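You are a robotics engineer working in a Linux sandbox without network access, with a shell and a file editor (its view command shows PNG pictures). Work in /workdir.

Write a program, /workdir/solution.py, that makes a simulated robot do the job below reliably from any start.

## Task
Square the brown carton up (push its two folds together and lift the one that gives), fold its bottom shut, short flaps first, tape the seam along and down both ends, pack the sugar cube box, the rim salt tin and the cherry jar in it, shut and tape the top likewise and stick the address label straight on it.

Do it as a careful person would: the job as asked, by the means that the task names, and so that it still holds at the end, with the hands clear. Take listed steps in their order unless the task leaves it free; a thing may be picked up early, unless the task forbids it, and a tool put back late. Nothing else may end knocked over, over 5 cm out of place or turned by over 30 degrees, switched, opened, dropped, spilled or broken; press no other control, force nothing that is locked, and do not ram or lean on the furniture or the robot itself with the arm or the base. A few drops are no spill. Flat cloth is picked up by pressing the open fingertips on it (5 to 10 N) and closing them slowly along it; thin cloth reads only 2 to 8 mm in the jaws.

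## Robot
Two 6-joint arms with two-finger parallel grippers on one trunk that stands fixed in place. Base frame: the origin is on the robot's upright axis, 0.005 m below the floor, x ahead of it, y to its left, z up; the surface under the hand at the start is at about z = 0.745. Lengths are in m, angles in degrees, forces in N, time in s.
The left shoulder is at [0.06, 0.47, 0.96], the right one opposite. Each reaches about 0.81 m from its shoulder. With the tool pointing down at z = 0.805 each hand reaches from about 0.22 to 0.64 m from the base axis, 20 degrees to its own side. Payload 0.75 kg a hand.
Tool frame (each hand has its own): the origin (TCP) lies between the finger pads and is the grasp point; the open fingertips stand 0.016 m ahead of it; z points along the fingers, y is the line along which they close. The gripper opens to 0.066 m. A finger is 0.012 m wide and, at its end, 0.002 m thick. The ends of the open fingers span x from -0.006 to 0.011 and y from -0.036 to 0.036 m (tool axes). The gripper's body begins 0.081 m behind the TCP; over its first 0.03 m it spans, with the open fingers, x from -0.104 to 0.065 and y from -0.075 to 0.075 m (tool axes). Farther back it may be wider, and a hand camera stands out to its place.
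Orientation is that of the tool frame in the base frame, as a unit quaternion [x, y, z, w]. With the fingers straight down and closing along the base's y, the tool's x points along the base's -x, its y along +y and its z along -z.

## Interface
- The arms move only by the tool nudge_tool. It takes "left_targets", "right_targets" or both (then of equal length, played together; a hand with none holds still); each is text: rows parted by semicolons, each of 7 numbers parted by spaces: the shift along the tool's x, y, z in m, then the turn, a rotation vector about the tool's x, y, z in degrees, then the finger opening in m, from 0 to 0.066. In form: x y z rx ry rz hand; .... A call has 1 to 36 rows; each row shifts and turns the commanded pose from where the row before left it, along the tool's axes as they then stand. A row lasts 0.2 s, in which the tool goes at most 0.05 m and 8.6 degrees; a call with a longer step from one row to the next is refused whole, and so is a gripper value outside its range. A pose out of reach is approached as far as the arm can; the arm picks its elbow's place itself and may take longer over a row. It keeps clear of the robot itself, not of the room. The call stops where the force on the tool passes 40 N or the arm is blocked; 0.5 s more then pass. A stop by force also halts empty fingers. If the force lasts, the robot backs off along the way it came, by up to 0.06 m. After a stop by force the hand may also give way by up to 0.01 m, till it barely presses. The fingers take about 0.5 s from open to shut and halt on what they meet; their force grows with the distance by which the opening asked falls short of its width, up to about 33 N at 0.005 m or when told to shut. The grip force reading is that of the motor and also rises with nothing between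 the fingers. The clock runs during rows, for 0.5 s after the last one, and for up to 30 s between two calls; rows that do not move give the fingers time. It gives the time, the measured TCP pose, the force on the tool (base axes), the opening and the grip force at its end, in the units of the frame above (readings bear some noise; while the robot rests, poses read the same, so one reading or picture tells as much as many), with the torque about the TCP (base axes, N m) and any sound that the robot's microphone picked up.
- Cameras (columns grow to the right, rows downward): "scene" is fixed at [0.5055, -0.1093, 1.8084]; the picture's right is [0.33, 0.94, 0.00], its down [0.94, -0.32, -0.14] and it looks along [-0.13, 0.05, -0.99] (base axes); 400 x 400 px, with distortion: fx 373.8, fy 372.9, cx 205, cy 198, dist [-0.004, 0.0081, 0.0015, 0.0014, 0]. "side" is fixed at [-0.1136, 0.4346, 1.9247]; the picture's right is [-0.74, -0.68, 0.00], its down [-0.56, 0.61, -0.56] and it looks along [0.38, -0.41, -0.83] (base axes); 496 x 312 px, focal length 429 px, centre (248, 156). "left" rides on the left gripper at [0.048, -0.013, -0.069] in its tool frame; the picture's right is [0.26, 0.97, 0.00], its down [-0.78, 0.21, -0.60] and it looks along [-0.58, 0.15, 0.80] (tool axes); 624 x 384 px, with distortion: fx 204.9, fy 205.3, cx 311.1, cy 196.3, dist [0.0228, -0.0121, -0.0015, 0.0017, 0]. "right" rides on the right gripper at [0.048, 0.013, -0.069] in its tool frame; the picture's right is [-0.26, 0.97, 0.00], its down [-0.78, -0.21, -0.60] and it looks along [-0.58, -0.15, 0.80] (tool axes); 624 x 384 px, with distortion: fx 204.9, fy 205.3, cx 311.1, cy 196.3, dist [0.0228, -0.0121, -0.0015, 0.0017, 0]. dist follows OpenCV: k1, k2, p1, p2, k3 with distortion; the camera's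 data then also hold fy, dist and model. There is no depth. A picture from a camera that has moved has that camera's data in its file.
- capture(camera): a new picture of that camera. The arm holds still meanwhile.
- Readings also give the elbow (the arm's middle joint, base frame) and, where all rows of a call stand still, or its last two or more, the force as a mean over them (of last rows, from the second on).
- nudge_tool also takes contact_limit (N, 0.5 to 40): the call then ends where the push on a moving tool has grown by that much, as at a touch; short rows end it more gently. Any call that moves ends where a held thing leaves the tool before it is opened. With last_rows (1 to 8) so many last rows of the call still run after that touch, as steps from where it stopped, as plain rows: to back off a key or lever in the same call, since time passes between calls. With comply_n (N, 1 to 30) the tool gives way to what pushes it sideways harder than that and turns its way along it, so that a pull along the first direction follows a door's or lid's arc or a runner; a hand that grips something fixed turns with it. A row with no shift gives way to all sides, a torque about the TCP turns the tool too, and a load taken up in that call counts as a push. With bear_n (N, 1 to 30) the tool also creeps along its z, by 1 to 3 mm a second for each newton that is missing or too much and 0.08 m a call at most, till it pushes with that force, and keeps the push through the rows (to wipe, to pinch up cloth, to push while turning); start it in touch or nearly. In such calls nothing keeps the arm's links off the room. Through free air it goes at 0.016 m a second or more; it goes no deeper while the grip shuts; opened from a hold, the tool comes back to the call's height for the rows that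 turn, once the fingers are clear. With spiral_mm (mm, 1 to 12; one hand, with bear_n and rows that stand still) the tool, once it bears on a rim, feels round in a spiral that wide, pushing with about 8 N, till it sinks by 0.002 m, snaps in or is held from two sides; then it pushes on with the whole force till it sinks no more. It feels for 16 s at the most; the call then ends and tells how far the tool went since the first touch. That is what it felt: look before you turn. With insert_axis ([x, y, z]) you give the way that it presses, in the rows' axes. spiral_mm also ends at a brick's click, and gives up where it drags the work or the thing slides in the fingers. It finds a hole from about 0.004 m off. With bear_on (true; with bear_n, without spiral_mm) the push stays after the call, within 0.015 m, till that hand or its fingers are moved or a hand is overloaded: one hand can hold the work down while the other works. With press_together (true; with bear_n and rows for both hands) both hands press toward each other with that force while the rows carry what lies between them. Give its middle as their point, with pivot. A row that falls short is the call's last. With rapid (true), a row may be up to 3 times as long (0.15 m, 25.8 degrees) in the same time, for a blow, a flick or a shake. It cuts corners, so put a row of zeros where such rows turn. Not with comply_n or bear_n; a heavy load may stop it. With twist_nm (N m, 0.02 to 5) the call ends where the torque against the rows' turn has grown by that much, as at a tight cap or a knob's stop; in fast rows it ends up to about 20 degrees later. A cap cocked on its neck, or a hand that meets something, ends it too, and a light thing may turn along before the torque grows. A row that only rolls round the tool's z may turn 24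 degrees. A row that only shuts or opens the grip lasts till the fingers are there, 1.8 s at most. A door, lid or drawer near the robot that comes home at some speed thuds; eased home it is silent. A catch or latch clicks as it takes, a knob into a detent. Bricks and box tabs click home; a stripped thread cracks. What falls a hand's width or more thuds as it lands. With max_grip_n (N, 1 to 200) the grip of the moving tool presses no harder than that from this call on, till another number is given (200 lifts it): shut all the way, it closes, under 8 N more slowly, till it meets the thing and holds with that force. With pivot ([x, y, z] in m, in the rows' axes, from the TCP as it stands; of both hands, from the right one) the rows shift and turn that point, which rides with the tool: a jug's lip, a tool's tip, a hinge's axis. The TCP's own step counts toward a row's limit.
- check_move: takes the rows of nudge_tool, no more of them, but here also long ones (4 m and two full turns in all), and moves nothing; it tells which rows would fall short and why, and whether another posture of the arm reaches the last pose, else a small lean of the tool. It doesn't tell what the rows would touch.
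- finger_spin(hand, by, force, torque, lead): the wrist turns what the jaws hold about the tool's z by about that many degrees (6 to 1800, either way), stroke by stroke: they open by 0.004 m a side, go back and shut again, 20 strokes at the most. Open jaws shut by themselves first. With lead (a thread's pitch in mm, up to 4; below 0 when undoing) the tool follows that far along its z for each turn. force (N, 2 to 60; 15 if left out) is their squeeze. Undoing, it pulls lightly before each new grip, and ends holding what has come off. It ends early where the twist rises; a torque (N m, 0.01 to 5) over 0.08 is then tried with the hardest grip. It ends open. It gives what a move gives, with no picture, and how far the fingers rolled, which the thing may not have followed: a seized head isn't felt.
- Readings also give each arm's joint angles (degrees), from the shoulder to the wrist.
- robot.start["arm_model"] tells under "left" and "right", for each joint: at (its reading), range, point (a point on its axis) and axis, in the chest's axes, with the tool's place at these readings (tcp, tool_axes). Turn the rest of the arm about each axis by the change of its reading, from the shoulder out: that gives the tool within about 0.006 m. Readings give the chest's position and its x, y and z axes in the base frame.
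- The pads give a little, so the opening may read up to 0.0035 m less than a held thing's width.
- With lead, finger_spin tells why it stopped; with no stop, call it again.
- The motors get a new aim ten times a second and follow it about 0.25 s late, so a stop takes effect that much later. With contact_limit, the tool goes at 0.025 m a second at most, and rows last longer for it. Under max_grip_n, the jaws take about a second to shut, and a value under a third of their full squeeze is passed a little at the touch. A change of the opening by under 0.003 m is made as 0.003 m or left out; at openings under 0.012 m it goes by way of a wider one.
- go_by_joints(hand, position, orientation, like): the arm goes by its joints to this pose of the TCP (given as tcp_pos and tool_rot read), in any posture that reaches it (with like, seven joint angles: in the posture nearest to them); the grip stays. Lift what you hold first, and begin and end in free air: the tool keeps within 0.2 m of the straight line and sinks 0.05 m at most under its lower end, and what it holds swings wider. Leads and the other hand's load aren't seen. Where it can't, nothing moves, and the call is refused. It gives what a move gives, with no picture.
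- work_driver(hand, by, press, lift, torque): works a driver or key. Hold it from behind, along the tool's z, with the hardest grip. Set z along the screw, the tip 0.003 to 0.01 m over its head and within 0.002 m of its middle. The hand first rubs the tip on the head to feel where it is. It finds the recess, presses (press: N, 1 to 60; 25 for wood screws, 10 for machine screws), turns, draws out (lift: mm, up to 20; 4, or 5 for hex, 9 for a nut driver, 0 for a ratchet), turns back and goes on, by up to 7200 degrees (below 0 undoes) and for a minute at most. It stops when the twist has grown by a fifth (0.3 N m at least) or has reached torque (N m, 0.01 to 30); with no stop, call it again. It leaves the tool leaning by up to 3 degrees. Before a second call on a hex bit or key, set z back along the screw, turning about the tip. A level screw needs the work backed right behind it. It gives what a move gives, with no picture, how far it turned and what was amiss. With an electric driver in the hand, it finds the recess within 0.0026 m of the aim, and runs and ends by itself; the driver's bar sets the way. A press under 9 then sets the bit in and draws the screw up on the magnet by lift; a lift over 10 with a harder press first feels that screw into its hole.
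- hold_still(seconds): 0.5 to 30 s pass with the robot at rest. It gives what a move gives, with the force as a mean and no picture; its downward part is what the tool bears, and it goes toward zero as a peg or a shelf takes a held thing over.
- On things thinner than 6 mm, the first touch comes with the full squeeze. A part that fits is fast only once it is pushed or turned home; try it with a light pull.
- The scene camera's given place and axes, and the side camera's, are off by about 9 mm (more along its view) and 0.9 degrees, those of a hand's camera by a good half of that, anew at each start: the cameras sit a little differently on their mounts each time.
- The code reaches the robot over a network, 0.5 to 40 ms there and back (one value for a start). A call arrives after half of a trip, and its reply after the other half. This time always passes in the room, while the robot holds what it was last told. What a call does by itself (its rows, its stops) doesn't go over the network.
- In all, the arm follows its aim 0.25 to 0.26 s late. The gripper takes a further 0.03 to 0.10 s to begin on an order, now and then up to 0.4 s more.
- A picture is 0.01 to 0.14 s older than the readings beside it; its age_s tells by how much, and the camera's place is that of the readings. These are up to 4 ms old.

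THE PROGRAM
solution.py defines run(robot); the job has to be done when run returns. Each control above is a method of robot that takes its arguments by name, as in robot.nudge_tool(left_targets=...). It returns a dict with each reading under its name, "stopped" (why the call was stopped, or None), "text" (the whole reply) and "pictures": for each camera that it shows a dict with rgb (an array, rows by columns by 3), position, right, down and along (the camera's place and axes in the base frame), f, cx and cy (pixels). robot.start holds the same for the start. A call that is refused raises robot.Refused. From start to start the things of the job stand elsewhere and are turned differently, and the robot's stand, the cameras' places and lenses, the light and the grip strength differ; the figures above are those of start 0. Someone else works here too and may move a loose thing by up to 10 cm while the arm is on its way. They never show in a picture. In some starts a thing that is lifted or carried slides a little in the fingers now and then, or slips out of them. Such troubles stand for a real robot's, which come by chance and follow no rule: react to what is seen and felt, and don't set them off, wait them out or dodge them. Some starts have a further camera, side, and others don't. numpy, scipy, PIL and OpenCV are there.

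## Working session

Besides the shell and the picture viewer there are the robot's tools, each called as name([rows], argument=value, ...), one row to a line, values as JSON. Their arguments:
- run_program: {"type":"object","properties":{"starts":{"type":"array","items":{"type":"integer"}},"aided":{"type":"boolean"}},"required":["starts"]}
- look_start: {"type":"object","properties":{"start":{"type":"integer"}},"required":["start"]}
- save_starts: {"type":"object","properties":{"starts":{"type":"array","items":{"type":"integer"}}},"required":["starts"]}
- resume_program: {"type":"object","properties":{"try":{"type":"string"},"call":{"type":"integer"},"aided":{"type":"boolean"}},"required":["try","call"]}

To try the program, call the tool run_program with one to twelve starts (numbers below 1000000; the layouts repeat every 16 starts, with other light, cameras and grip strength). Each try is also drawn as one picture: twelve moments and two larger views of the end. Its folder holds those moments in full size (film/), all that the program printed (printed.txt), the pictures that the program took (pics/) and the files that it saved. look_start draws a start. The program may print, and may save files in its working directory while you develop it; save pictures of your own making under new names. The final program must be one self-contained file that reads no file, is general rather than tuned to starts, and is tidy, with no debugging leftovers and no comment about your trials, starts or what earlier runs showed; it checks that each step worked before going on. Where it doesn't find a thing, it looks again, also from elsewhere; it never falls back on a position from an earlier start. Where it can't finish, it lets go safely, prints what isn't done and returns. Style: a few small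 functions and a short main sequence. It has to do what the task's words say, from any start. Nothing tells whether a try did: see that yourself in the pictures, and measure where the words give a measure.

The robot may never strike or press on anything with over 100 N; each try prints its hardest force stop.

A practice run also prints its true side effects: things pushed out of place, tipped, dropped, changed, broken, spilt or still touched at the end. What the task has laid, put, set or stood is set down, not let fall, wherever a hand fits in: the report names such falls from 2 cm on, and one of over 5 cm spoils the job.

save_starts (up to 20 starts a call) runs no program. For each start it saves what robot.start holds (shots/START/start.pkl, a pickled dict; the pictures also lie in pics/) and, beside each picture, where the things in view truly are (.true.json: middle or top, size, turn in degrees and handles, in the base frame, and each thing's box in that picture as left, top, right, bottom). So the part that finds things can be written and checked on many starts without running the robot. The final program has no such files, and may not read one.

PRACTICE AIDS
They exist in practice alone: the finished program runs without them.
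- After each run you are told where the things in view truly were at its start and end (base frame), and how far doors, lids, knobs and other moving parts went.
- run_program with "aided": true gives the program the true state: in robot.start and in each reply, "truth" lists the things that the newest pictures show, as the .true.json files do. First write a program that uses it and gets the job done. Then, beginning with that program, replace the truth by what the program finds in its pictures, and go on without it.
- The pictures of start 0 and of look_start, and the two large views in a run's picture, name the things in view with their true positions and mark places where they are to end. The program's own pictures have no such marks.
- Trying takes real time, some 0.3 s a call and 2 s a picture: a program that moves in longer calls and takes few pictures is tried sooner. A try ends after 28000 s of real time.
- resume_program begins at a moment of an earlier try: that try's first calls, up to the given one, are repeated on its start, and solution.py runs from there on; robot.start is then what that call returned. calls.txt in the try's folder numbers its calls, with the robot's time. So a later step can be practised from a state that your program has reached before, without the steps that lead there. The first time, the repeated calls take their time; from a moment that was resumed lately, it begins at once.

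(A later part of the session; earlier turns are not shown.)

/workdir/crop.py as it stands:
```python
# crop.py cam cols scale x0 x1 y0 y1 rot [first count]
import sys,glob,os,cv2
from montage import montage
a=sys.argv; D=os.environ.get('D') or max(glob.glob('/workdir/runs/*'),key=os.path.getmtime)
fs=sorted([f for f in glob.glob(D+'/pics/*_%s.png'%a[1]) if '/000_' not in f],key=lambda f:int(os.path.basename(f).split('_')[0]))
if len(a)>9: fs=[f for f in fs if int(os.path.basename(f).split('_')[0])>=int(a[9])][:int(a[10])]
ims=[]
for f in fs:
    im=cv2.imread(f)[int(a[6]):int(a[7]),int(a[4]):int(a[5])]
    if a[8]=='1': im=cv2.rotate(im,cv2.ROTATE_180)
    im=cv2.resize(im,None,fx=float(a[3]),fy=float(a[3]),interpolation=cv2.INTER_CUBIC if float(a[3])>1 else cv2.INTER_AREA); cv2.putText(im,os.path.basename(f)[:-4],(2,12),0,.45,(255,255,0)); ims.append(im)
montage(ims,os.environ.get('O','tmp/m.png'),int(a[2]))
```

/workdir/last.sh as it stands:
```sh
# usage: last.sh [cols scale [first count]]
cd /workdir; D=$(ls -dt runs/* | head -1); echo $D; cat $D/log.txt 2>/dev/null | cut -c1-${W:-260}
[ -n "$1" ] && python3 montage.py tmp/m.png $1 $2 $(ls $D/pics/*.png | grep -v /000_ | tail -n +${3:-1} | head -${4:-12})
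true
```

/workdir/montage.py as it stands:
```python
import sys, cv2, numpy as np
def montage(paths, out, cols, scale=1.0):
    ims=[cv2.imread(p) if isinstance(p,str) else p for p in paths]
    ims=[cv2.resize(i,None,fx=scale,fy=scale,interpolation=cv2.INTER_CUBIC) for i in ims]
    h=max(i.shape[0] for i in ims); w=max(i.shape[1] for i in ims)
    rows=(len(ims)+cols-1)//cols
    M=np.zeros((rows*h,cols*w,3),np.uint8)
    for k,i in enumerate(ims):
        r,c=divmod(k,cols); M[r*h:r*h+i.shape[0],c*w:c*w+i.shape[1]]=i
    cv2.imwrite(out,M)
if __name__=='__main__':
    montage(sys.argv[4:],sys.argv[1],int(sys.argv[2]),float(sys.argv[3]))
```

resume_program(try="037_start4", call=217, aided=true)

```text
start 4: the program crashed; ended at 273 s after 0 calls; force stops 0; side effects: gift carton back bottom is still touched; gift carton front bottom is still touched; gift gun is still touched; picture: runs/038_start4/film.png
truly, at the start (base frame, m): brown carton middle [0.401, -0.137, 0.744], turned -88.0 degrees; sugar cube box middle [0.337, 0.19, 0.759], turned 132.0 degrees; brown carton inside top [0.352, -0.139, 0.831], turned -88.0 degrees; rim salt tin middle [0.296, 0.061, 0.759], turned 123.0 degrees; cherry jar middle [0.429, 0.044, 0.772], turned 159.0 degrees; address label middle [0.541, 0.134, 0.817], turned -113.0 degrees; brown carton left bottom flap middle [0.305, -0.105, 0.751], turned to 0.0 degrees (shut 90.0, open 0.0); brown carton front bottom flap middle [0.302, -0.14, 0.744], turned to 0.0 degrees (shut 90.0, open 0.0); brown carton left wall middle [0.4, -0.102, 0.751], turned to 2.0 degrees (shut 90.0, open 0.0); brown carton back bottom flap middle [0.307, -0.31, 0.754], turned to 0.0 degrees (shut 90.0, open 0.0);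 brown carton back wall middle [0.406, -0.307, 0.754], turned to 178.0 degrees (shut 90.0, open 0.0); brown carton left top flap middle [0.495, -0.099, 0.751], turned to 0.0 degrees (shut 90.0, open 0.0); label feeder middle [0.565, 0.123, 0.78], turned -113.0 degrees; brown carton front top flap middle [0.5, -0.134, 0.744], turned to 0.0 degrees (shut 90.0, open 0.0); brown carton back top flap middle [0.505, -0.304, 0.754], turned to 0.0 degrees (shut 90.0, open 0.0)
truly, at the end (base frame, m): brown carton middle [0.341, -0.275, 0.884], turned -22.0 degrees; sugar cube box middle [0.337, 0.19, 0.759], turned 132.0 degrees; brown carton inside top [0.374, -0.195, 0.933], turned -22.0 degrees; rim salt tin middle [0.296, 0.061, 0.759], turned 123.0 degrees; cherry jar middle [0.436, 0.049, 0.772], turned 161.0 degrees; address label middle [0.541, 0.134, 0.817], turned -113.0 degrees; brown carton left bottom flap middle [0.3, -0.163, 0.936], turned to 89.7 degrees (shut 90.0, open 0.0); red tape gun middle [0.474, -0.562, 1.072], turned 12.0 degrees; brown carton back bottom flap middle [0.387, -0.153, 0.941], turned to 88.1 degrees (shut 90.0, open 0.0); brown carton front bottom flap middle [0.357, -0.235, 0.941], turned to 88.4 degrees (shut 90.0, open 0.0); brown carton left wall middle [0.26, -0.148, 0.884], turned to 91.3 degrees (shut 90.0, open 0.0); brown carton back wall middle [0.403, -0.113, 0.884], turned to 88.7 degrees (shut 90.0, open 0.0); brown carton right bottom flap middle [0.445, -0.225, 0.936], turned to 89.7 degrees (shut 90.0, open 0.0); brown carton left top flap middle [0.26, -0.148, 0.789], turned to -0.0 degrees (shut 90.0, open 0.0); brown carton back top flap middle [0.404, -0.113, 0.785], turned to -0.1 degrees (shut 90.0, open 0.0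); brown carton right wall middle [0.485, -0.241, 0.884], turned to 91.3 degrees (shut 90.0, open 0.0)
truly, parts that move: brown carton left bottom flap turns from 90 (shut) to 0 (open) degrees: 0 at the start, 0 to 89.7 on the way, 89.7 at the end; brown carton front bottom flap turns from 90 (shut) to 0 (open) degrees: 0 at the start, 0 to 89 on the way, 88.4 at the end; brown carton left wall turns from 90 (shut) to 0 (open) degrees: 2 at the start, 2 to 92.1 on the way, 91.3 at the end; brown carton back bottom flap turns from 90 (shut) to 0 (open) degrees: 0 at the start, 0 to 88.2 on the way, 88.1 at the end; brown carton back wall turns from 90 (shut) to 0 (open) degrees: 178 at the start, 87.9 to 178 on the way, 88.7 at the end; brown carton left top flap turns from 90 (shut) to 0 (open) degrees: 0 at the start, 0 to 0 on the way, -0 at the end; brown carton front top flap turns from 90 (shut) to 0 (open) degrees: 0 at the start, 0 to 5 on the way, 2.1 at the end; brown carton back top flap turns from 90 (shut) to 0 (open) degrees: 0 at the start, -0.1 to 1.7 on the way, -0.1 at the end
Traceback (most recent call last):
  File "solution.py", line 479, in run
    rig.swing({R:q},4); rig.move({R:[g(.16,.008,95)]},step=.015); gun_in_hand(rig,hold); save(rig,'ready',K=K,hold=hold)
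    ~~~~~~~~~^^^^^^^^^
  File "solution.py", line 309, in swing
    count = 1 + int(max(np.abs(q - arm.q).max() for arm, q in goals.items()) / np.radians(degrees))
                    ~~~^^^^^^^^^^^^^^^^^^^^^^^^^^^^^^^^^^^^^^^^^^^^^^^^^^^^^
  File "solution.py", line 309, in <genexpr>
    count = 1 + int(max(np.abs(q - arm.q).max() for arm, q in goals.items()) / np.radians(degrees))
                               ~~^~~~~~~
TypeError: unsupported operand type(s) for -: 'NoneType' and 'float'
```

```bash
cd /workdir && W=230 ./last.sh | sed 's/dq.*F \[/F[/'  ; O=tmp/a.png python3 crop.py side 4 1.5 170 410 70 260 0;  O=tmp/b.png python3 crop.py right 4 .58 0 624 0 384 0; O=tmp/c.png python3 crop.py left 4 .58 0 624 0 384 0; python3 - <<'E'
import cv2,numpy as np
cv2.imwrite('tmp/m.png',np.vstack([cv2.imread('tmp/%s.png'%n)[:,:1440] for n in 'abc']))
E
```

```text
runs/038_start4Traceback (most recent call last):
  File "/workdir/crop.py", line 12, in <module>
    montage(ims,os.environ.get('O','tmp/m.png'),int(a[2]))
    ~~~~~~~^^^^^^^^^^^^^^^^^^^^^^^^^^^^^^^^^^^^^^^^^^^^^^^
  File "/workdir/montage.py", line 5, in montage
    h=max(i.shape[0] for i in ims); w=max(i.shape[1] for i in ims)
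ValueError: max() iterable argument is empty
Traceback (most recent call last):
  File "/workdir/crop.py", line 12, in <module>
    montage(ims,os.environ.get('O','tmp/m.png'),int(a[2]))
    ~~~~~~~^^^^^^^^^^^^^^^^^^^^^^^^^^^^^^^^^^^^^^^^^^^^^^^
  File "/workdir/montage.py", line 5, in montage
    h=max(i.shape[0] for i in ims); w=max(i.shape[1] for i in ims)
ValueError: max() iterable argument is empty
Traceback (most recent call last):
  File "/workdir/crop.py", line 12, in <module>
    montage(ims,os.environ.get('O','tmp/m.png'),int(a[2]))
    ~~~~~~~^^^^^^^^^^^^^^^^^^^^^^^^^^^^^^^^^^^^^^^^^^^^^^^
  File "/workdir/montage.py", line 5, in montage
    h=max(i.shape[0] for i in ims); w=max(i.shape[1] for i in ims)
ValueError: max() iterable argument is empty
[ WARN:0@0.007] global loadsave.cpp:275 findDecoder imread_('tmp/a.png'): can't open/read file: check file path/integrity
Traceback (most recent call last):
  File "<stdin>", line 2, in <module>
TypeError: 'NoneType' object is not subscriptable
```

View /workdir/tmp/m.png

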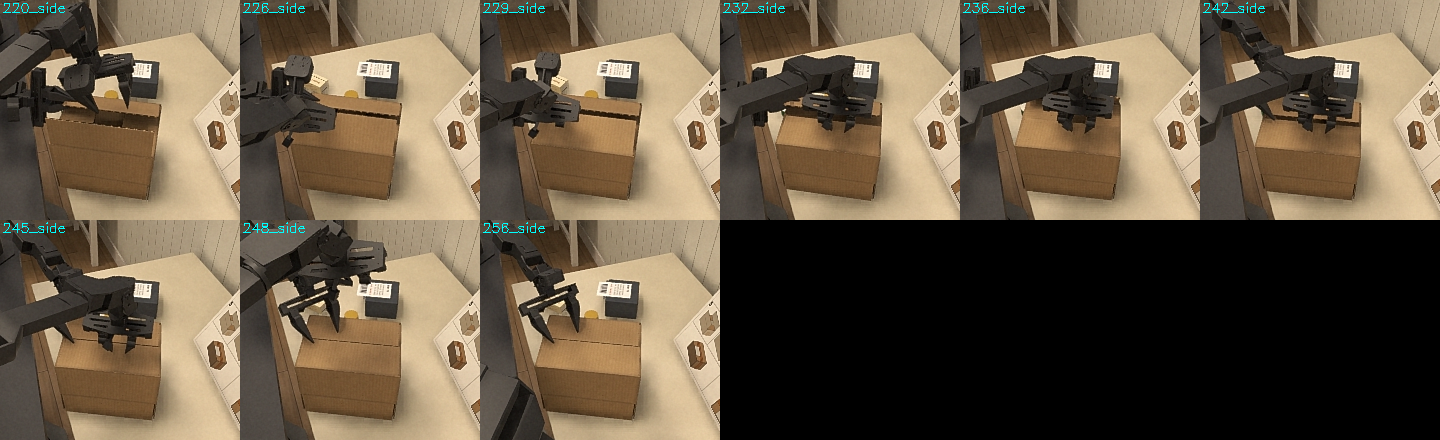

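```bash
cd /workdir && cat src/10_core.py && cat src/20_view.py
```

```text
"""Erects a flat carton, tapes its bottom, packs three goods, tapes its top and labels it."""
import itertools

import cv2
import numpy as np
from scipy.ndimage import map_coordinates
from scipy.optimize import least_squares
from scipy.spatial.transform import Rotation

X, Y, Z = np.eye(3)
OPEN = 0.066
CLEAR = 1.16


class Failed(Exception):
    """A step did not work and cannot be mended."""


# ---------------------------------------------------------------- geometry

def unit(v):
    return np.asarray(v, float) / np.linalg.norm(v)


def shift(x=0.0, y=0.0, z=0.0):
    pose = np.eye(4)
    pose[:3, 3] = x, y, z
    return pose


def turn(axis, degrees, about=(0.0, 0.0, 0.0)):
    pose = np.eye(4)
    pose[:3, :3] = cv2.Rodrigues(unit(axis) * np.radians(degrees))[0]
    pose[:3, 3] = about - pose[:3, :3] @ about
    return pose


def twist(six):
    """The pose given by a shift and a rotation vector."""
    pose = shift(*six[:3])
    pose[:3, :3] = cv2.Rodrigues(np.array(six[3:], float))[0]
    return pose


def place(x, y, z, yaw):
    return shift(x, y, z) @ turn(Z, yaw)


def inverse(pose):
    return np.linalg.inv(pose)


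def apply(pose, points):
    return np.asarray(points, float) @ pose[:3, :3].T + pose[:3, 3]


def rotvec(pose):
    return Rotation.from_matrix(pose[:3, :3]).as_rotvec()


def yaw_of(pose):
    return np.degrees(np.arctan2(pose[1, 0], pose[0, 0]))


def wrap(degrees, period=360.0):
    return (degrees + period / 2) % period - period / 2


def heading(yaw, dip=0.0):
    """Unit vector with this bearing that points so many degrees below level."""
    yaw, dip = np.radians([yaw, dip])
    return np.array([np.cos(yaw) * np.cos(dip), np.sin(yaw) * np.cos(dip), -np.sin(dip)])


def tool(point, yaw, dip, roll=0.0):
    """Tool pose whose fingers point along heading(yaw, dip); at roll 0 they close level."""
    return shift(*point) @ turn(Z, yaw) @ turn(Y, 90 + dip) @ turn(Z, roll)


def tips(point, yaw, dip, roll=0.0):
    """As tool, but the point is where the fingertips end."""
    return tool(point, yaw, dip, roll) @ shift(-0.0025, 0, -0.016)


def between(a, b, share):
    pose = a @ twist(np.r_[0, 0, 0, rotvec(inverse(a) @ b) * share])
    pose[:3, 3] = a[:3, 3] + share * (b[:3, 3] - a[:3, 3])
    return pose


def apart(a, b):
    """Distance and angle between two poses."""
    step = inverse(a) @ b
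    return np.linalg.norm(step[:3, 3]), np.degrees(np.linalg.norm(rotvec(step)))


def divide(starts, routes, step, degrees):
    """Cuts routes of equal length into the same number of short straight steps."""
    fine = [[] for _ in routes]
    for goals in zip(*routes):
        count = 1 + int(max(max(np.divide(apart(a, b), (step, degrees))) for a, b in zip(starts, goals)))
        for poses, a, b in zip(fine, starts, goals):
            poses += [between(a, b, (i + 1) / count) for i in range(count)]
        starts = goals
    return fine


# ---------------------------------------------------------------- arms

UPPER_ARM, FOREARM, HAND = np.array([0.05955, 0.0, 0.3]), 0.3, 0.1997
JOINT_LOW = np.radians([-170, -98, 12, -171, -101, -171])
JOINT_HIGH = np.radians([170, 69.5, 170, 171, 122, 171])
FRICTION = np.radians([0.17, 1.12, 0.55, 0.2, 0.25, 0.2])
SAG = np.radians([0, 0.2, 0.125, 0.8, 0.45, 0])
STIFFNESS = np.array([200.0, 120.0, 200.0, 60.0, 60.0, 30.0])


def spin(axis, angle):
    c, s = np.cos(angle), np.sin(angle)
    return np.array([[[1, 0, 0], [0, c, -s], [0, s, c]],
                     [[c, 0, s], [0, 1, 0], [-s, 0, c]],
                     [[c, -s, 0], [s, c, 0], [0, 0, 1]]][axis])


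class Arm:
    """Kinematics and servo model of one arm. Joint angles are true ones: reading plus offset."""

    def __init__(self, side, start):
        self.side = side
        self.signs = np.array([-1, 1, 1, -1, 1, -1]) if side == "left" else np.ones(6)
        self.shoulder = np.add(start["chest position"], start["arm_model"][side]["point"][1])
        self.offset = np.zeros(6)
        self.mount = np.zeros(6)
        self.trim = np.zeros(6)
        self.load = (0.0, np.zeros(3))
        self.grip = OPEN
        self.read(start)
        self.restart()

    def read(self, reply):
        self.reading = np.radians(np.delete(reply[self.side + "_joint angles"], 2)) * self.signs
        self.width = reply[self.side + "_grip_width"]
        self.force = np.array(reply[self.side + "_wrist_force"])

    def restart(self):
        self.sent, self.goal, self.drift = self.fk(self.reading), self.reading.copy(), np.zeros(6)

    @property
    def q(self):
        return self.goal + self.offset

    @property
    def aim(self):
        return self.fk(self.q)

    @property
    def pose(self):
        return self.fk(self.reading + self.offset)

    def chain(self, q):
        """Tool pose, a point on each joint's axis, and the axes."""
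        waist = spin(2, q[0])
        elbow = self.shoulder + waist @ spin(1, q[1]) @ UPPER_ARM
        fore = waist @ spin(1, q[1] + q[2] - np.pi / 2)
        wrist = elbow + FOREARM * fore[:, 0]
        hand = fore @ spin(0, q[3]) @ spin(1, q[4])
        pose = shift(*(wrist + HAND * hand[:, 0]))
        pose[:3, :3] = hand @ spin(0, q[5]) @ spin(1, np.pi / 2)
        points = np.array([self.shoulder, self.shoulder, elbow, wrist, wrist, wrist])
        return pose, points, np.array([Z, waist[:, 1], waist[:, 1], fore[:, 0], hand[:, 1], hand[:, 0]])

    def fk(self, q):
        return self.chain(q)[0]

    def postures(self, pose):
        """The joint angles that give a pose, with the wrist bent either way."""
        wrist = pose[:3, 3] - HAND * pose[:3, 2] - self.shoulder
        out, span, upper = np.hypot(*wrist[:2]), np.linalg.norm(wrist), np.linalg.norm(UPPER_ARM)
        if not 0.1 < span < upper + FOREARM:
            return []
        lean = np.arctan2(out, wrist[2]) - np.arccos((upper ** 2 + span ** 2 - FOREARM ** 2) / (2 * upper * span))
        a, b = np.arctan2(wrist[1], wrist[0]), lean - np.arctan2(UPPER_ARM[0], UPPER_ARM[2])
        c = np.arctan2(out - upper * np.sin(lean), wrist[2] - upper * np.cos(lean)) - b
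        m = (spin(2, a) @ spin(1, b + c - np.pi / 2)).T @ pose[:3, :3] @ spin(1, -np.pi / 2)
        both = np.array([[a, b, c, np.arctan2(s * m[1, 0], -s * m[2, 0]), s * np.arccos(np.clip(m[0, 0], -1, 1)),
                          np.arctan2(s * m[0, 1], s * m[0, 2])] for s in (1, -1)])
        return [q for q in both if np.all((q - self.offset > JOINT_LOW) & (q - self.offset < JOINT_HIGH))]

    def ik(self, pose, near=None):
        """The posture for a pose that continues from `near`; None if there is none."""
        near = self.q if near is None else near
        return next((q for q in self.postures(pose) if abs(q[3] - near[3]) < np.pi / 2 and abs(q[5] - near[5]) < 2), None)

    def follows(self, q, route):
        """Whether the arm can go along the whole route from posture q."""
        for pose in divide([self.fk(q)], [route], 0.03, 7)[0]:
            q = self.ik(pose, q)
            if q is None:
                return False
        return True

    def entry(self, route):
        """The nearest posture from which the whole route can be followed; None if there is none."""
        near = sorted(self.postures(route[0]), key=lambda q: np.abs(q - self.q).sum())
        return next((q for q in near if self.follows(q, route)), None)

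    def climb(self, q, height):
        """Postures that take the hand from q straight up to a height, with the wrist held stiff."""
        path = [q]
        for _ in range(25):
            pose, points, axes = self.chain(path[-1])
            rise = min(height - min(pose[2, 3], points[3, 2]), 0.035)
            if rise < 0.005:
                break
            rates = np.cross(axes[:3], pose[:3, 3] - points[:3])
            change = np.linalg.solve(rates @ rates.T + 0.001 * np.eye(3), rates @ Z * rise)
            path.append(np.clip(path[-1] + np.r_[change, 0, 0, 0], JOINT_LOW + self.offset, JOINT_HIGH + self.offset))
        return path

    def order(self, q):
        """The pose to command so that the joints come to rest at q despite friction and weight."""
        pose, points, axes = self.chain(q)
        elbow, wrist = points[2], points[3]
        links = [(0.79, 0.25 * self.shoulder + 0.75 * elbow, 2), (0.73, 0.38 * elbow + 0.62 * wrist, 3),
                 (0.67, apply(pose, [-0.01, 0, -0.114]), 6)]

        def torque(mass, centre, joints=6):
            return 9.81 * mass * np.sum(np.cross(points - centre, Z) * axes, 1) * (np.arange(6) < joints)

        self.drift = np.clip(self.drift + (q - self.q) / np.radians(0.1), -1, 1)
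        self.goal = q - self.offset
        sag = SAG * sum(torque(*link) for link in links) + torque(self.load[0], apply(pose, self.load[1])) / STIFFNESS
        return self.fk(np.minimum(self.goal + self.drift * FRICTION - sag + self.trim, JOINT_HIGH + 0.007))

    def rows(self, order, count):
        """Rows of nudge_tool that take the commanded pose to `order`."""
        start, rows = self.sent, []
        for i in range(count):
            step = inverse(self.sent) @ between(start, order, (i + 1) / count)
            rows.append(" ".join("%.6f" % v for v in (*step[:3, 3], *np.degrees(rotvec(step)), self.grip)))
            self.sent = self.sent @ step
        return rows


class Rig:
    """Both arms, moved in true base coordinates."""

    def __init__(self, robot):
        self.robot = robot
        self.left, self.right = Arm("left", robot.start), Arm("right", robot.start)
        self.reply = robot.start

    def note(self, reply):
        self.reply = reply
        self.left.read(reply)
        self.right.read(reply)

    def wait(self, seconds=0.5):
        self.note(self.robot.hold_still(seconds=seconds))

    def play(self, paths, **options):
        """Runs joint paths together. False if the robot cut them short."""
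        rows = {arm: [] for arm in paths}
        for i in range(max(map(len, paths.values()))):
            orders = {arm: arm.order(path[min(i, len(path) - 1)]) for arm, path in paths.items()}
            count = 1 + int(max(max(np.divide(apart(arm.sent, orders[arm]), (0.049, 8.5))) for arm in paths))
            for arm in paths:
                rows[arm] += arm.rows(orders[arm], count)
        for i in range(0, max(map(len, rows.values())), 36):
            targets = {arm.side + "_targets": ";".join(rows[arm][i:i + 36]) for arm in paths}
            self.note(self.robot.nudge_tool(**targets, **options))
            if self.reply["stopped"] or "out of reach" in self.reply["text"]:
                for arm in paths:
                    self.resync(arm)
                return False
        return True

    def jump(self, arm, q):
        """Lets the robot find its own way to a posture. False if it finds none."""
        before = arm.goal, arm.drift
        pose = arm.order(q)
        try:
            self.note(self.robot.go_by_joints(hand=arm.side, position=pose[:3, 3].tolist(),
                                              orientation=Rotation.from_matrix(pose[:3, :3]).as_quat().tolist(),
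                                              like=np.insert(np.degrees(arm.goal) * arm.signs, 2, 0).tolist()))
        except self.robot.Refused:
            arm.goal, arm.drift = before
            return False
        arm.sent = pose
        return True

    def resync(self, arm):
        """Makes the commanded pose known again after a call was cut short."""
        arm.restart()
        self.jump(arm, arm.q)

    def move(self, routes, step=0.03, degrees=7.0, **options):
        """Takes each tool along straight lines through its list of poses."""
        paths = {arm: [arm.q] for arm in routes}
        for arm, poses in zip(routes, divide([arm.aim for arm in routes], list(routes.values()), step, degrees)):
            for pose in poses:
                paths[arm].append(arm.ik(pose, paths[arm][-1]))
                if paths[arm][-1] is None:
                    raise Failed("the %s arm does not reach" % arm.side)
        return self.play({arm: path[1:] + path[-1:] for arm, path in paths.items()}, **options)

    def swing(self, goals, degrees=6.0):
        """Takes each arm to its joint angles by turning all joints evenly."""
        count = 1 + int(max(np.abs(q - arm.q).max() for arm, q in goals.items()) / np.radians(degrees))
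        return self.play({arm: [*np.linspace(arm.q, q, count + 1)[1:], q] for arm, q in goals.items()})

    def rise(self, *arms, height=CLEAR):
        self.play({arm: arm.climb(arm.q, height) for arm in arms})

    def enter(self, routes, height=CLEAR):
        """Brings each hand from above to the first pose of its route, in a posture that suits all of it."""
        goals = {arm: arm.entry(route) for arm, route in routes.items()}
        for arm, q in goals.items():
            if q is None:
                raise Failed("the %s arm does not reach" % arm.side)
        self.rise(*routes, height=height)
        descents = {arm: arm.climb(q, height)[::-1] for arm, q in goals.items()}
        for arm, path in descents.items():
            if path[0][4] * arm.q[4] > 0.05 or not self.jump(arm, path[0]):
                self.swing({arm: path[0]})
        self.play(descents)

    def jaws(self, widths, force=200):
        for arm, width in widths.items():
            arm.grip = width
        return self.play({arm: [arm.q] * 3 for arm in widths}, max_grip_n=force)


# ---------------------------------------------------------------- cameras

class View:
    """One picture with its lens and its place. A hand camera's place follows its arm's calibration."""

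    def __init__(self, data, arm=None):
        self.rgb, self.arm = data["rgb"], arm
        self.focal = np.array([data["f"], data.get("fy", data["f"])])
        self.centre = np.array([data["cx"], data["cy"]]) - 0.5
        self.dist = np.array(data.get("dist", np.zeros(5)), float)
        self.given = shift(*data["position"])
        axes = np.column_stack([data["right"], data["down"], data["along"]])
        self.given[:3, :3] = Rotation.from_matrix(axes).as_matrix()
        if arm:
            self.reading = arm.reading
            self.on_tool = inverse(arm.fk(arm.reading)) @ self.given
        self.pose = self.calibrated(arm.offset, arm.mount) if arm else self.given

    def calibrated(self, offset, mount):
        return self.arm.fk(self.reading + offset) @ self.on_tool @ twist(mount)

    def project(self, points, pose=None):
        local = apply(inverse(self.pose if pose is None else pose), points)
        x, y = np.moveaxis(local[..., :2] / np.maximum(local[..., 2:], 1e-3), -1, 0)
        k1, k2, p1, p2, k3 = self.dist
        r = np.minimum(x * x + y * y, 4)
        gain = 1 + r * (k1 + r * (k2 + r * k3))
        bent = [x * gain + 2 * p1 * x * y + p2 * (r + 2 * x * x), y * gain + p1 * (r + 2 * y * y) + 2 * p2 * x * y]
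        return np.stack(bent, -1) * self.focal + self.centre

    def rays(self, pixels):
        bent = (np.reshape(pixels, (-1, 1, 2)) - self.centre) / self.focal
        flat = cv2.undistortPoints(bent, np.eye(3), self.dist)[:, 0]
        return np.c_[flat, np.ones(len(flat))] @ self.pose[:3, :3].T

    def drop(self, pixels, z):
        """Where the pixels' rays meet the level plane at height z."""
        rays = self.rays(pixels)
        return self.pose[:3, 3] + rays * ((z - self.pose[2, 3]) / np.minimum(rays[:, 2:], -1e-3))


def look(rig, arm):
    return View(rig.robot.capture(camera=arm.side)["pictures"][arm.side], arm)


def sample(image, pixels):
    return map_coordinates(image, [pixels[..., 1], pixels[..., 0]], order=1, cval=np.nan)
```

```bash
cd /workdir && cat b.sh && cat dev/hooks.py && cat dev/cart.py && cat dev/gunlib.py && cat dev/e20.py && cat dev/dry.py && cat last.sh
```

```text
cd /workdir; cat src/*.py dev/hooks.py dev/cart.py dev/gunlib.py dev/$1.py > solution.py; [ -z "$2" ] && python3 dev/dry.py 2>&1 | grep -v "~~\|\^\^" | tail -n 12 | cut -c1-200; true

# ================= DEV HOOKS
import pickle, os, sys, traceback, time
np.set_printoptions(precision=3, suppress=True, linewidth=220)
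class Spy:
    def __init__(s, robot): s.r=robot; s.start=robot.start; s.Refused=robot.Refused; s.n=0; s.T={}; s.seen(robot.start); s.t=0
    def seen(s,o):
        for t in o.get('truth') or []: s.T[t['name']]=dict(t,n=s.n)
    def __getattr__(s,name):
        f=getattr(s.r,name)
        def call(**kw):
            try: o=f(**kw)
            except s.Refused as e: print('REFUSED',name,str(e)[:200]); raise
            s.n+=1; s.seen(o); s.t=o.get('time_s',s.t)
            ex=[l for l in o['text'].split('\n') if not l.startswith(('left_','right_','chest','time_s','taken','left joints','right joints','stops so','stopped in'))]
            if ex or o['stopped']: print('  #%d'%s.n,name,o['stopped'],' | '.join(ex)[:300])
            return o
        return call
def show(rig,*arms,tag=''):
    for a in arms:
        print('#%d %s %s at'%(rig.robot.n,tag,a.side[0]),a.pose[:3,3],'err',((a.pose-a.aim)[:3,3]*1e3).round(1),'dq',np.degrees(a.reading-a.goal).round(1),'F',a.force.round(0),'w %.4f'%a.width)
def parts(rig):
    T=rig.robot.T; n=rig.robot.n; c=T.get('brown carton')
    if c is None: return
    print('   carton',c['centre'],c['yaw'],c['tilt'],' '.join('%s=%d'%(''.join(w[0] for w in k.split()[2:]).upper(),t['now']) for k,t in sorted(T.items()) if 'now' in t and t['n']==n))
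def snap(rig,*cams):
    for c in cams or ('scene',): rig.robot.capture(camera=c)
    parts(rig)
OFF={0:([.8,-.28,.15,-.88,1.84,.53],[-1.19,-.06,-.12,3.36,.35,-1.88]),4:([1.58,-.81,.34,-5.15,.1,1.27],[-.32,.37,-.71,.27,1.69,-1.27]),13:([.65,-.56,.23,-1.72,.25,-1.41],[1.25,-.25,.19,-3.48,-.21,-1.92])}
def save(rig,name,**extra):
    extra['n']=rig.robot.n
    st={a.side:dict(a.__dict__) for a in (rig.left,rig.right)}
    pickle.dump((st,{k:v for k,v in rig.__dict__.items() if k not in('robot','left','right','reply')},extra),open(name+'.pkl','wb')); print('SAVED',name,'at call',rig.robot.n)
def load(rig,path,n=0):
    st,d,extra=pickle.load(open('/workdir/runs/'+path+'.pkl','rb')); rig.__dict__.update(d)
    for a in (rig.left,rig.right): a.__dict__.update(st[a.side])
    rig.robot.n=n or extra.get('n',0)
    return extra
def rectify(v,T,xr,yr,res=.001):
    xs=np.arange(*xr,res); ys=np.arange(*yr,res)[::-1]; G=np.stack(np.meshgrid(xs,ys),-1); uv=v.project(apply(T,np.dstack([G,0*G[...,0]]))).astype(np.float32)
    im=cv2.remap(v.rgb[...,::-1].copy(),uv[...,0],uv[...,1],cv2.INTER_CUBIC)
    for x in np.arange(np.ceil(xr[0]/.02),xr[1]/.02):
        i=int(round((x*.02-xr[0])/res))
        for y in np.arange(np.ceil(yr[0]/.02),yr[1]/.02):
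            j=int(round((ys[0]-y*.02)/res)); cv2.drawMarker(im,(i,j),(255,0,0),cv2.MARKER_CROSS,11 if x==y==0 else 3)
            if x==np.ceil(xr[0]/.02): cv2.putText(im,'%d'%(y*2),(i+3,j),0,.35,(255,0,0))
        cv2.putText(im,'%d'%(x*2),(i,10),0,.35,(255,0,0))
    return im
def gun_true(rig,cam='right'):
    rig.robot.capture(camera=cam); t=rig.robot.T['red tape gun']; print('   gun',t['centre'],t['yaw'],t['tilt'],t['foot_top_z'],t['handles'],'fresh' if t['n']==rig.robot.n else 'OLD'); return t
import builtins
def print(*a,**k):
    if '/runs/' in os.getcwd():
        with open('log.txt','a') as f: builtins.print(*a,**k,file=f)
    else: builtins.print(*a,**k)
HALF=np.array([.124,.089,.0555])
def press(point,inward,pair,lean=0.0,depth=0.0):
    inward,pair=unit(inward),unit(pair); T=shift(*(point+inward*(depth-.007*abs(np.sin(np.radians(lean))))))
    T[:3,:3]=np.column_stack([np.cross(pair,inward),pair,inward])
    return T@turn(Y,lean)@shift(-.0025,0,-.016)
def carton_true(rig,cams=('side','scene')):
    T={}
    for c in cams:
        try: T.update({t['name']:t for t in rig.robot.capture(camera=c)['truth']})
        except rig.robot.Refused: pass
    g=lambda n:T.get('brown carton '+n if n else 'brown carton')
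    th=[g(n)['now'] for n in('left wall','right wall') if g(n)]+[180-g('back wall')['now']]*bool(g('back wall')); th=np.radians(th[0]) if th else np.pi/2
    w=np.array([np.cos(th),np.sin(th),0]); n=np.array([np.sin(th),-np.cos(th),0])
    M={'front':(-.085*w-.002*Y,-Y,.0555),'back':(.085*w+.002*Y,Y,.0555),'left':(-.12*X-.002*n,-n,.0515),'right':(.12*X+.002*n,n,.0515)}; a=[];b=[]
    for k,(p,o,h) in M.items():
        t=g('' if k=='front' else k+' wall')
        if t: a.append(p); b.append(t['centre'])
        for e,s in(('bottom',1),('top',-1)):
            t=g('%s %s flap'%(k,e))
            if t: a.append(p+s*h*Z); b.append(t['pivot'])
    a,b=np.array(a),np.array(b); R_=Rotation.align_vectors(b-b.mean(0),a-a.mean(0))[0].as_matrix(); K=shift(*(b.mean(0)-R_@a.mean(0))); K[:3,:3]=R_
    print('   K',K[:3,3],'yaw %.1f tilt %.1f th %.1f res %.1f'%(yaw_of(K),np.degrees(np.arccos(np.clip(K[2,2],-1,1))),np.degrees(th),1e3*np.abs(apply(K,a)-b).max()),' '.join('%s=%d'%(''.join(w[0] for w in k.split()[2:4]).upper(),t['now']) for k,t in sorted(T.items(),key=lambda kt:kt[0].split()[::-1]) if 'flap' in k))
    rig.theta=np.degrees(th); return K
def flap_point(inward,angle,reach=.07,along=0.0,gap=.006):
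    inward=np.asarray(inward,float); c,s=np.cos(np.radians(angle)),np.sin(np.radians(angle))
    hinge=-inward*[.122,.087,0]+Z*(.056 if inward[1] else .0515)+np.abs(np.cross(Z,inward))*along
    return hinge+reach*(s*inward+c*Z)+gap*(s*Z-c*inward)
NOSE=shift(.140,-.051,.029)   # roller centre in G
def gunpose(p,lead,phi):
    # roller centre at p, handle (-x) at phi from the lead direction, z = up x lead
    d=heading(lead); h=d*np.cos(np.radians(phi))+Z*np.sin(np.radians(phi)); gz=np.cross(Z,d)
    T=shift(*p); T[:3,:3]=np.column_stack([-h,np.cross(gz,-h),gz]); return T
def gun_in_hand(rig,hold,cam='side'):
    rig.robot.capture(camera=cam); t=rig.robot.T['red tape gun']; N=rig.right.pose@inverse(hold)
    a=apply(inverse(N),t['centre']); b=apply(inverse(N),t['handles'][0]); d=a-b
    print('   gun mid err',((a-[-.14,.051,0])*1e3).round(0),'in-plane %.1f out %.1f'%(np.degrees(np.arctan2(d[1],d[0])-np.arctan2(.0185,.0934)),np.degrees(np.arctan2(d[2],d[0]))),'' if t['n']==rig.robot.n else 'OLD',rig.reply['right_ft_torque'])
def run(robot):
    rig=Rig(Spy(robot)); L,R=rig.left,rig.right
    x=load(rig,'037_start4/gun'); K=rig.expect=x['K']; hold=x['hold']
    def where():
        show(rig,R); return carton_true(rig,('side','scene','right','left'))
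    g=lambda x,z,phi: K@gunpose([x,0,z],180,phi)@hold
    q=R.entry([g(.18,.12,95),g(.14,.01,95),g(.137,.07,90),g(0,.07,80),g(-.137,.07,50),g(-.137,0,40)])
    rig.swing({R:q},4); rig.move({R:[g(.16,.008,95)]},step=.015); gun_in_hand(rig,hold); save(rig,'ready',K=K,hold=hold)
    for p in ([(.133,.008,95)],[(.133,.04,95)],[(.133,.058,95),(.131,.065,93),(.124,.067,90),(.11,.066,90)],[(.06,.066,88)]):
        rig.move({R:[g(*a) for a in p]},step=.005,degrees=3); where()
    gun_in_hand(rig,hold); save(rig,'half',K=K,hold=hold)
import sys,pickle,types
g={}; exec(compile(open('/workdir/solution.py').read(),'solution.py','exec'),g); np=g['np']
class R:
    Refused=KeyError; start=pickle.load(open('/workdir/shots/4/start.pkl','rb'))
    def capture(s,**k): return dict(text='',stopped=None,truth=[],pictures=s.start['pictures'])
def play(rig,paths,**o):
    for a,p in paths.items(): a.goal=a.reading=p[-1]-a.offset
    return True
Rig=g['Rig']; Rig.play=play; Rig.jump=lambda rig,a,q:play(rig,{a:[q]}); Rig.wait=lambda *a:0
g.update(show=lambda *a,**k:0,save=lambda *a,**k:0,snap=lambda *a:0,gun_in_hand=lambda *a,**k:0,carton_true=lambda rig,*a,**k:rig.expect,DRY=True)
g['run'](R()); print('dry ok')
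# usage: last.sh [cols scale [first count]]
cd /workdir; D=$(ls -dt runs/* | head -1); echo $D; cat $D/log.txt 2>/dev/null | cut -c1-${W:-260}
[ -n "$1" ] && python3 montage.py tmp/m.png $1 $2 $(ls $D/pics/*.png | grep -v /000_ | tail -n +${3:-1} | head -${4:-12})
true
```

```bash
cd /workdir && cat dev/e19.py && cat dev/e18.py && cat dev/e10.py && cat dev/e13.py && cat crop.py
```

```text
def run(robot):
    rig=Rig(Spy(robot)); L,R=rig.left,rig.right
    K0=rig.expect=load(rig,'035_start4/one',179)['K']
    def where(*arms):
        show(rig,*arms); return carton_true(rig)
    K=where(); R.grip=.03
    r=lambda a,**k:K@tips(flap_point(Y,a,np.interp(a,[40,70],[.07,.06]),np.interp(a,[70,80],[-.08,.03]),**k),90,np.interp(a,[0,60,80,90],[35,60,60,80]))
    rig.enter({R:[r(0,gap=.03),r(90)]},1.1)
    for aa in ((0,10,20,30),(40,50,60,70),(80,90)): rig.move({R:[r(a,gap=.002) for a in aa]},step=.01); where(R)
    rig.jaws({L:.02}); rig.move({L:[L.aim@shift(z=-.07)]}); K=where(L); L.grip=.066
    l=lambda a,**k:K@tips(flap_point(-Y,a,.064,-.035,**k),-50,40)@shift(0,-.034,0)
    rig.enter({L:[l(30,gap=.03),l(90)]},1.1)
    rig.move({L:[l(a,gap=.003) for a in range(30,91,10)]},step=.01); where(L)
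    rig.move({L:[l(90,gap=-.005)]},step=.008); where(L)
    rig.rise(R); K=where(L); save(rig,'shut',K=K)
    G=place(.472,-.561,.742,12); T=G@tips([-.030,-.019,.012],0,53); R.grip=.04
    hold=inverse(G@NOSE)@T
    rig.enter({R:[shift(z=.08)@T,T]}); rig.move({R:[T]}); rig.jaws({R:0}); R.load=(.26,apply(inverse(hold),[-.12,.05,0]))
    rig.move({R:[shift(z=.06)@T]},step=.008); show(rig,R); gun_in_hand(rig,hold)
    rig.move({R:[shift(z=.30)@T]}); save(rig,'gun',K=K,hold=hold)
def run(robot):
    rig=Rig(Spy(robot)); L,R=rig.left,rig.right
    K=rig.expect=load(rig,'034_start4/short')['K']
    def where(*arms):
        show(rig,*arms); return carton_true(rig)
    R.grip=.066; L.grip=.066
    rig.enter({L:[tool([.36,.0,1.17],-90,-20)],R:[tool([.36,-.2,1.1],0,90)]},1.1); ims=[]
    for yaw,P in ((0,turn(X,-90)),(90,turn(Z,90)@turn(X,-90))):
        rig.move({R:[tool([.36,-.2,1.1],yaw,90)]})
        if 'DRY' not in globals(): ims.append(rectify(look(rig,L),R.pose@P,(-.13,.1),(-.03,.2),.0004))
    if ims: cv2.imwrite('hand.png',np.hstack(ims))
    w=lambda z:K@shift(.016,-.062,.0515-.012+z)@turn(X,-8)@tips([0,0,0],0,70,90)
    p=lambda a,x=-.085:K@shift(x,.087,.056)@turn(X,a)@tips([0,0,.06],0,0)
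    L.grip=.05
    rig.enter({L:[p(0,-.16),p(0),p(70)]}); rig.enter({R:[w(.11),w(0)]},1.1)
    for z in (.03,.015,0,-.008): rig.move({R:[w(z)]},step=.008); where(R)
    save(rig,'wedge',K=K)
    rig.move({L:[p(0)]},step=.01); rig.jaws({L:0}); where(L)
    for a in (20,45,70): rig.move({L:[p(a-10),p(a)]},step=.008,degrees=4); where(L)
    rig.move({R:[w(.12)]},step=.01); where(R); save(rig,'one',K=K)
def run(robot):
    rig=Rig(Spy(robot)); L,R=rig.left,rig.right
    L.offset,R.offset=np.radians(OFF[4]); rig.resync(L); rig.resync(R)
    C=place(.401,-.137,.742,2); L.grip=.03; R.grip=.05
    l=lambda y,z,d=80: C@tips([-.02,y,z],-90,d)
    r=lambda y,z,d=45: C@tips([-.02,y,z],90,d)
    def where():
        show(rig,L,R); K=carton_true(rig,('side',)); t=np.radians(rig.theta)
        print('      s',[round(apply(inverse(K)@a.pose,[.0025,0,.016])[1]/np.sin(t)+.085,3) for a in (L,R)])
    rig.swing({L:L.ik(l(.135,.12)),R:R.ik(r(-.315,.2,70))})
    rig.move({L:[l(.135,.02),l(.133,0)],R:[r(-.31,.02,55),r(-.31,0.002,55)]})
    def arc(a,rad=.172,d=55): return r(-.109-rad*np.cos(np.radians(a)),.002+rad*np.sin(np.radians(a)),d)
    for a,rad in ((0,.167),(6,.166),(12,.166),(20,.166),(35,.168),(50,.169)):
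        rig.move({R:[arc(a,rad)]},step=.008); where()
    if rig.theta<20: return
    C=shift(-.04,-.10)@C
    rig.move({L:[l(.133,.002,65)],R:[arc(50,.169)]},step=.008); where()
    for a,d in ((65,60),(80,54)):
        rig.move({L:[l(.133,.006,d)],R:[arc(a,.169,45)]},step=.008); where()
    save(rig,'s80',C=C)
    def up(p): return l(-.109+.24*np.cos(np.radians(p)),.006+.24*np.sin(np.radians(p)),np.interp(p,[0,20,50],[54,35,15]))
    for p in (5,12,24,36,48,60,70):
        rig.move({L:[up(p)],R:[arc(80,.169,np.interp(p,[0,40],[45,15]))]},step=.008); where()
    save(rig,'over',C=C)
    for p in (55,40,25,10,0):
        rig.move({L:[up(p)],R:[arc(80,.169,15)]},step=.008); where()
    for a in (70,60,50): rig.move({R:[arc(a,.172,15)]},step=.008); where()
def run(robot):
    rig=Rig(Spy(robot)); L,R=rig.left,rig.right
    K=load(rig,'023_start4/lying')['K']; L.grip=R.grip=.06
    def where():
        show(rig,L,R); return carton_true(rig,('side',))
    hl=lambda K,lean,d:K@press(np.array([-.124,.02,0]),X,-Z,lean,d)
    hr=lambda K,lean,d:K@press(np.array([.124,.02,0]),-X,Z,lean,d)
    D=.005
    K1=shift(z=.11)@K; K2=place(.385,-.20,.742+.19,-90); K3=place(.385,-.20,.742+.17,-55); K4=shift(z=-.027)@K3
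    Ks=divide([K],[[K1,K2,K3,K4]],.015,5.5)[0]
    rig.enter({L:[hl(K,8,-.03)]+[hl(k,8,D) for k in Ks],R:[hr(K,0,-.03)]+[hr(k,0,D) for k in Ks]})
    rig.move({L:[hl(K,8,D)],R:[hr(K,0,D)]},step=.008); where()
    for ks in (Ks[:9],Ks[9:26],Ks[26:]):
        rig.move({L:[hl(k,8,D) for k in ks],R:[hr(k,0,D) for k in ks]}); where()
    for d in (-.005,-.04):
        rig.move({L:[hl(K4,8,d)],R:[hr(K4,0,d)]},step=.005); K=where()
    print(np.degrees([L.q,R.q])); rig.rise(L,R)
    save(rig,'up',K=K); S=np.linspace(0,1,10)[1:]
    g=lambda K,z:K@tool([0,-.087,z],0,90)
    K5=place(.385,-.2,K[2,3],-12)
    rig.enter({R:[g(K,.2),g(K5,.115)]}); rig.move({R:[g(K,.115)]}); rig.jaws({R:0}); where()
    rig.move({R:[g(between(K,K5,s),.115) for s in S]},step=.008); where()
    rig.jaws({R:.04}); rig.move({R:[g(K5,.2)]}); K=where(); save(rig,'placed',K=K)
# crop.py cam cols scale x0 x1 y0 y1 rot [first count]
import sys,glob,os,cv2
from montage import montage
a=sys.argv; D=os.environ.get('D') or max(glob.glob('/workdir/runs/*'),key=os.path.getmtime)
fs=sorted([f for f in glob.glob(D+'/pics/*_%s.png'%a[1]) if '/000_' not in f],key=lambda f:int(os.path.basename(f).split('_')[0]))
if len(a)>9: fs=[f for f in fs if int(os.path.basename(f).split('_')[0])>=int(a[9])][:int(a[10])]
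ims=[]
for f in fs:
    im=cv2.imread(f)[int(a[6]):int(a[7]),int(a[4]):int(a[5])]
    if a[8]=='1': im=cv2.rotate(im,cv2.ROTATE_180)
    im=cv2.resize(im,None,fx=float(a[3]),fy=float(a[3]),interpolation=cv2.INTER_CUBIC if float(a[3])>1 else cv2.INTER_AREA); cv2.putText(im,os.path.basename(f)[:-4],(2,12),0,.45,(255,255,0)); ims.append(im)
montage(ims,os.environ.get('O','tmp/m.png'),int(a[2]))
```

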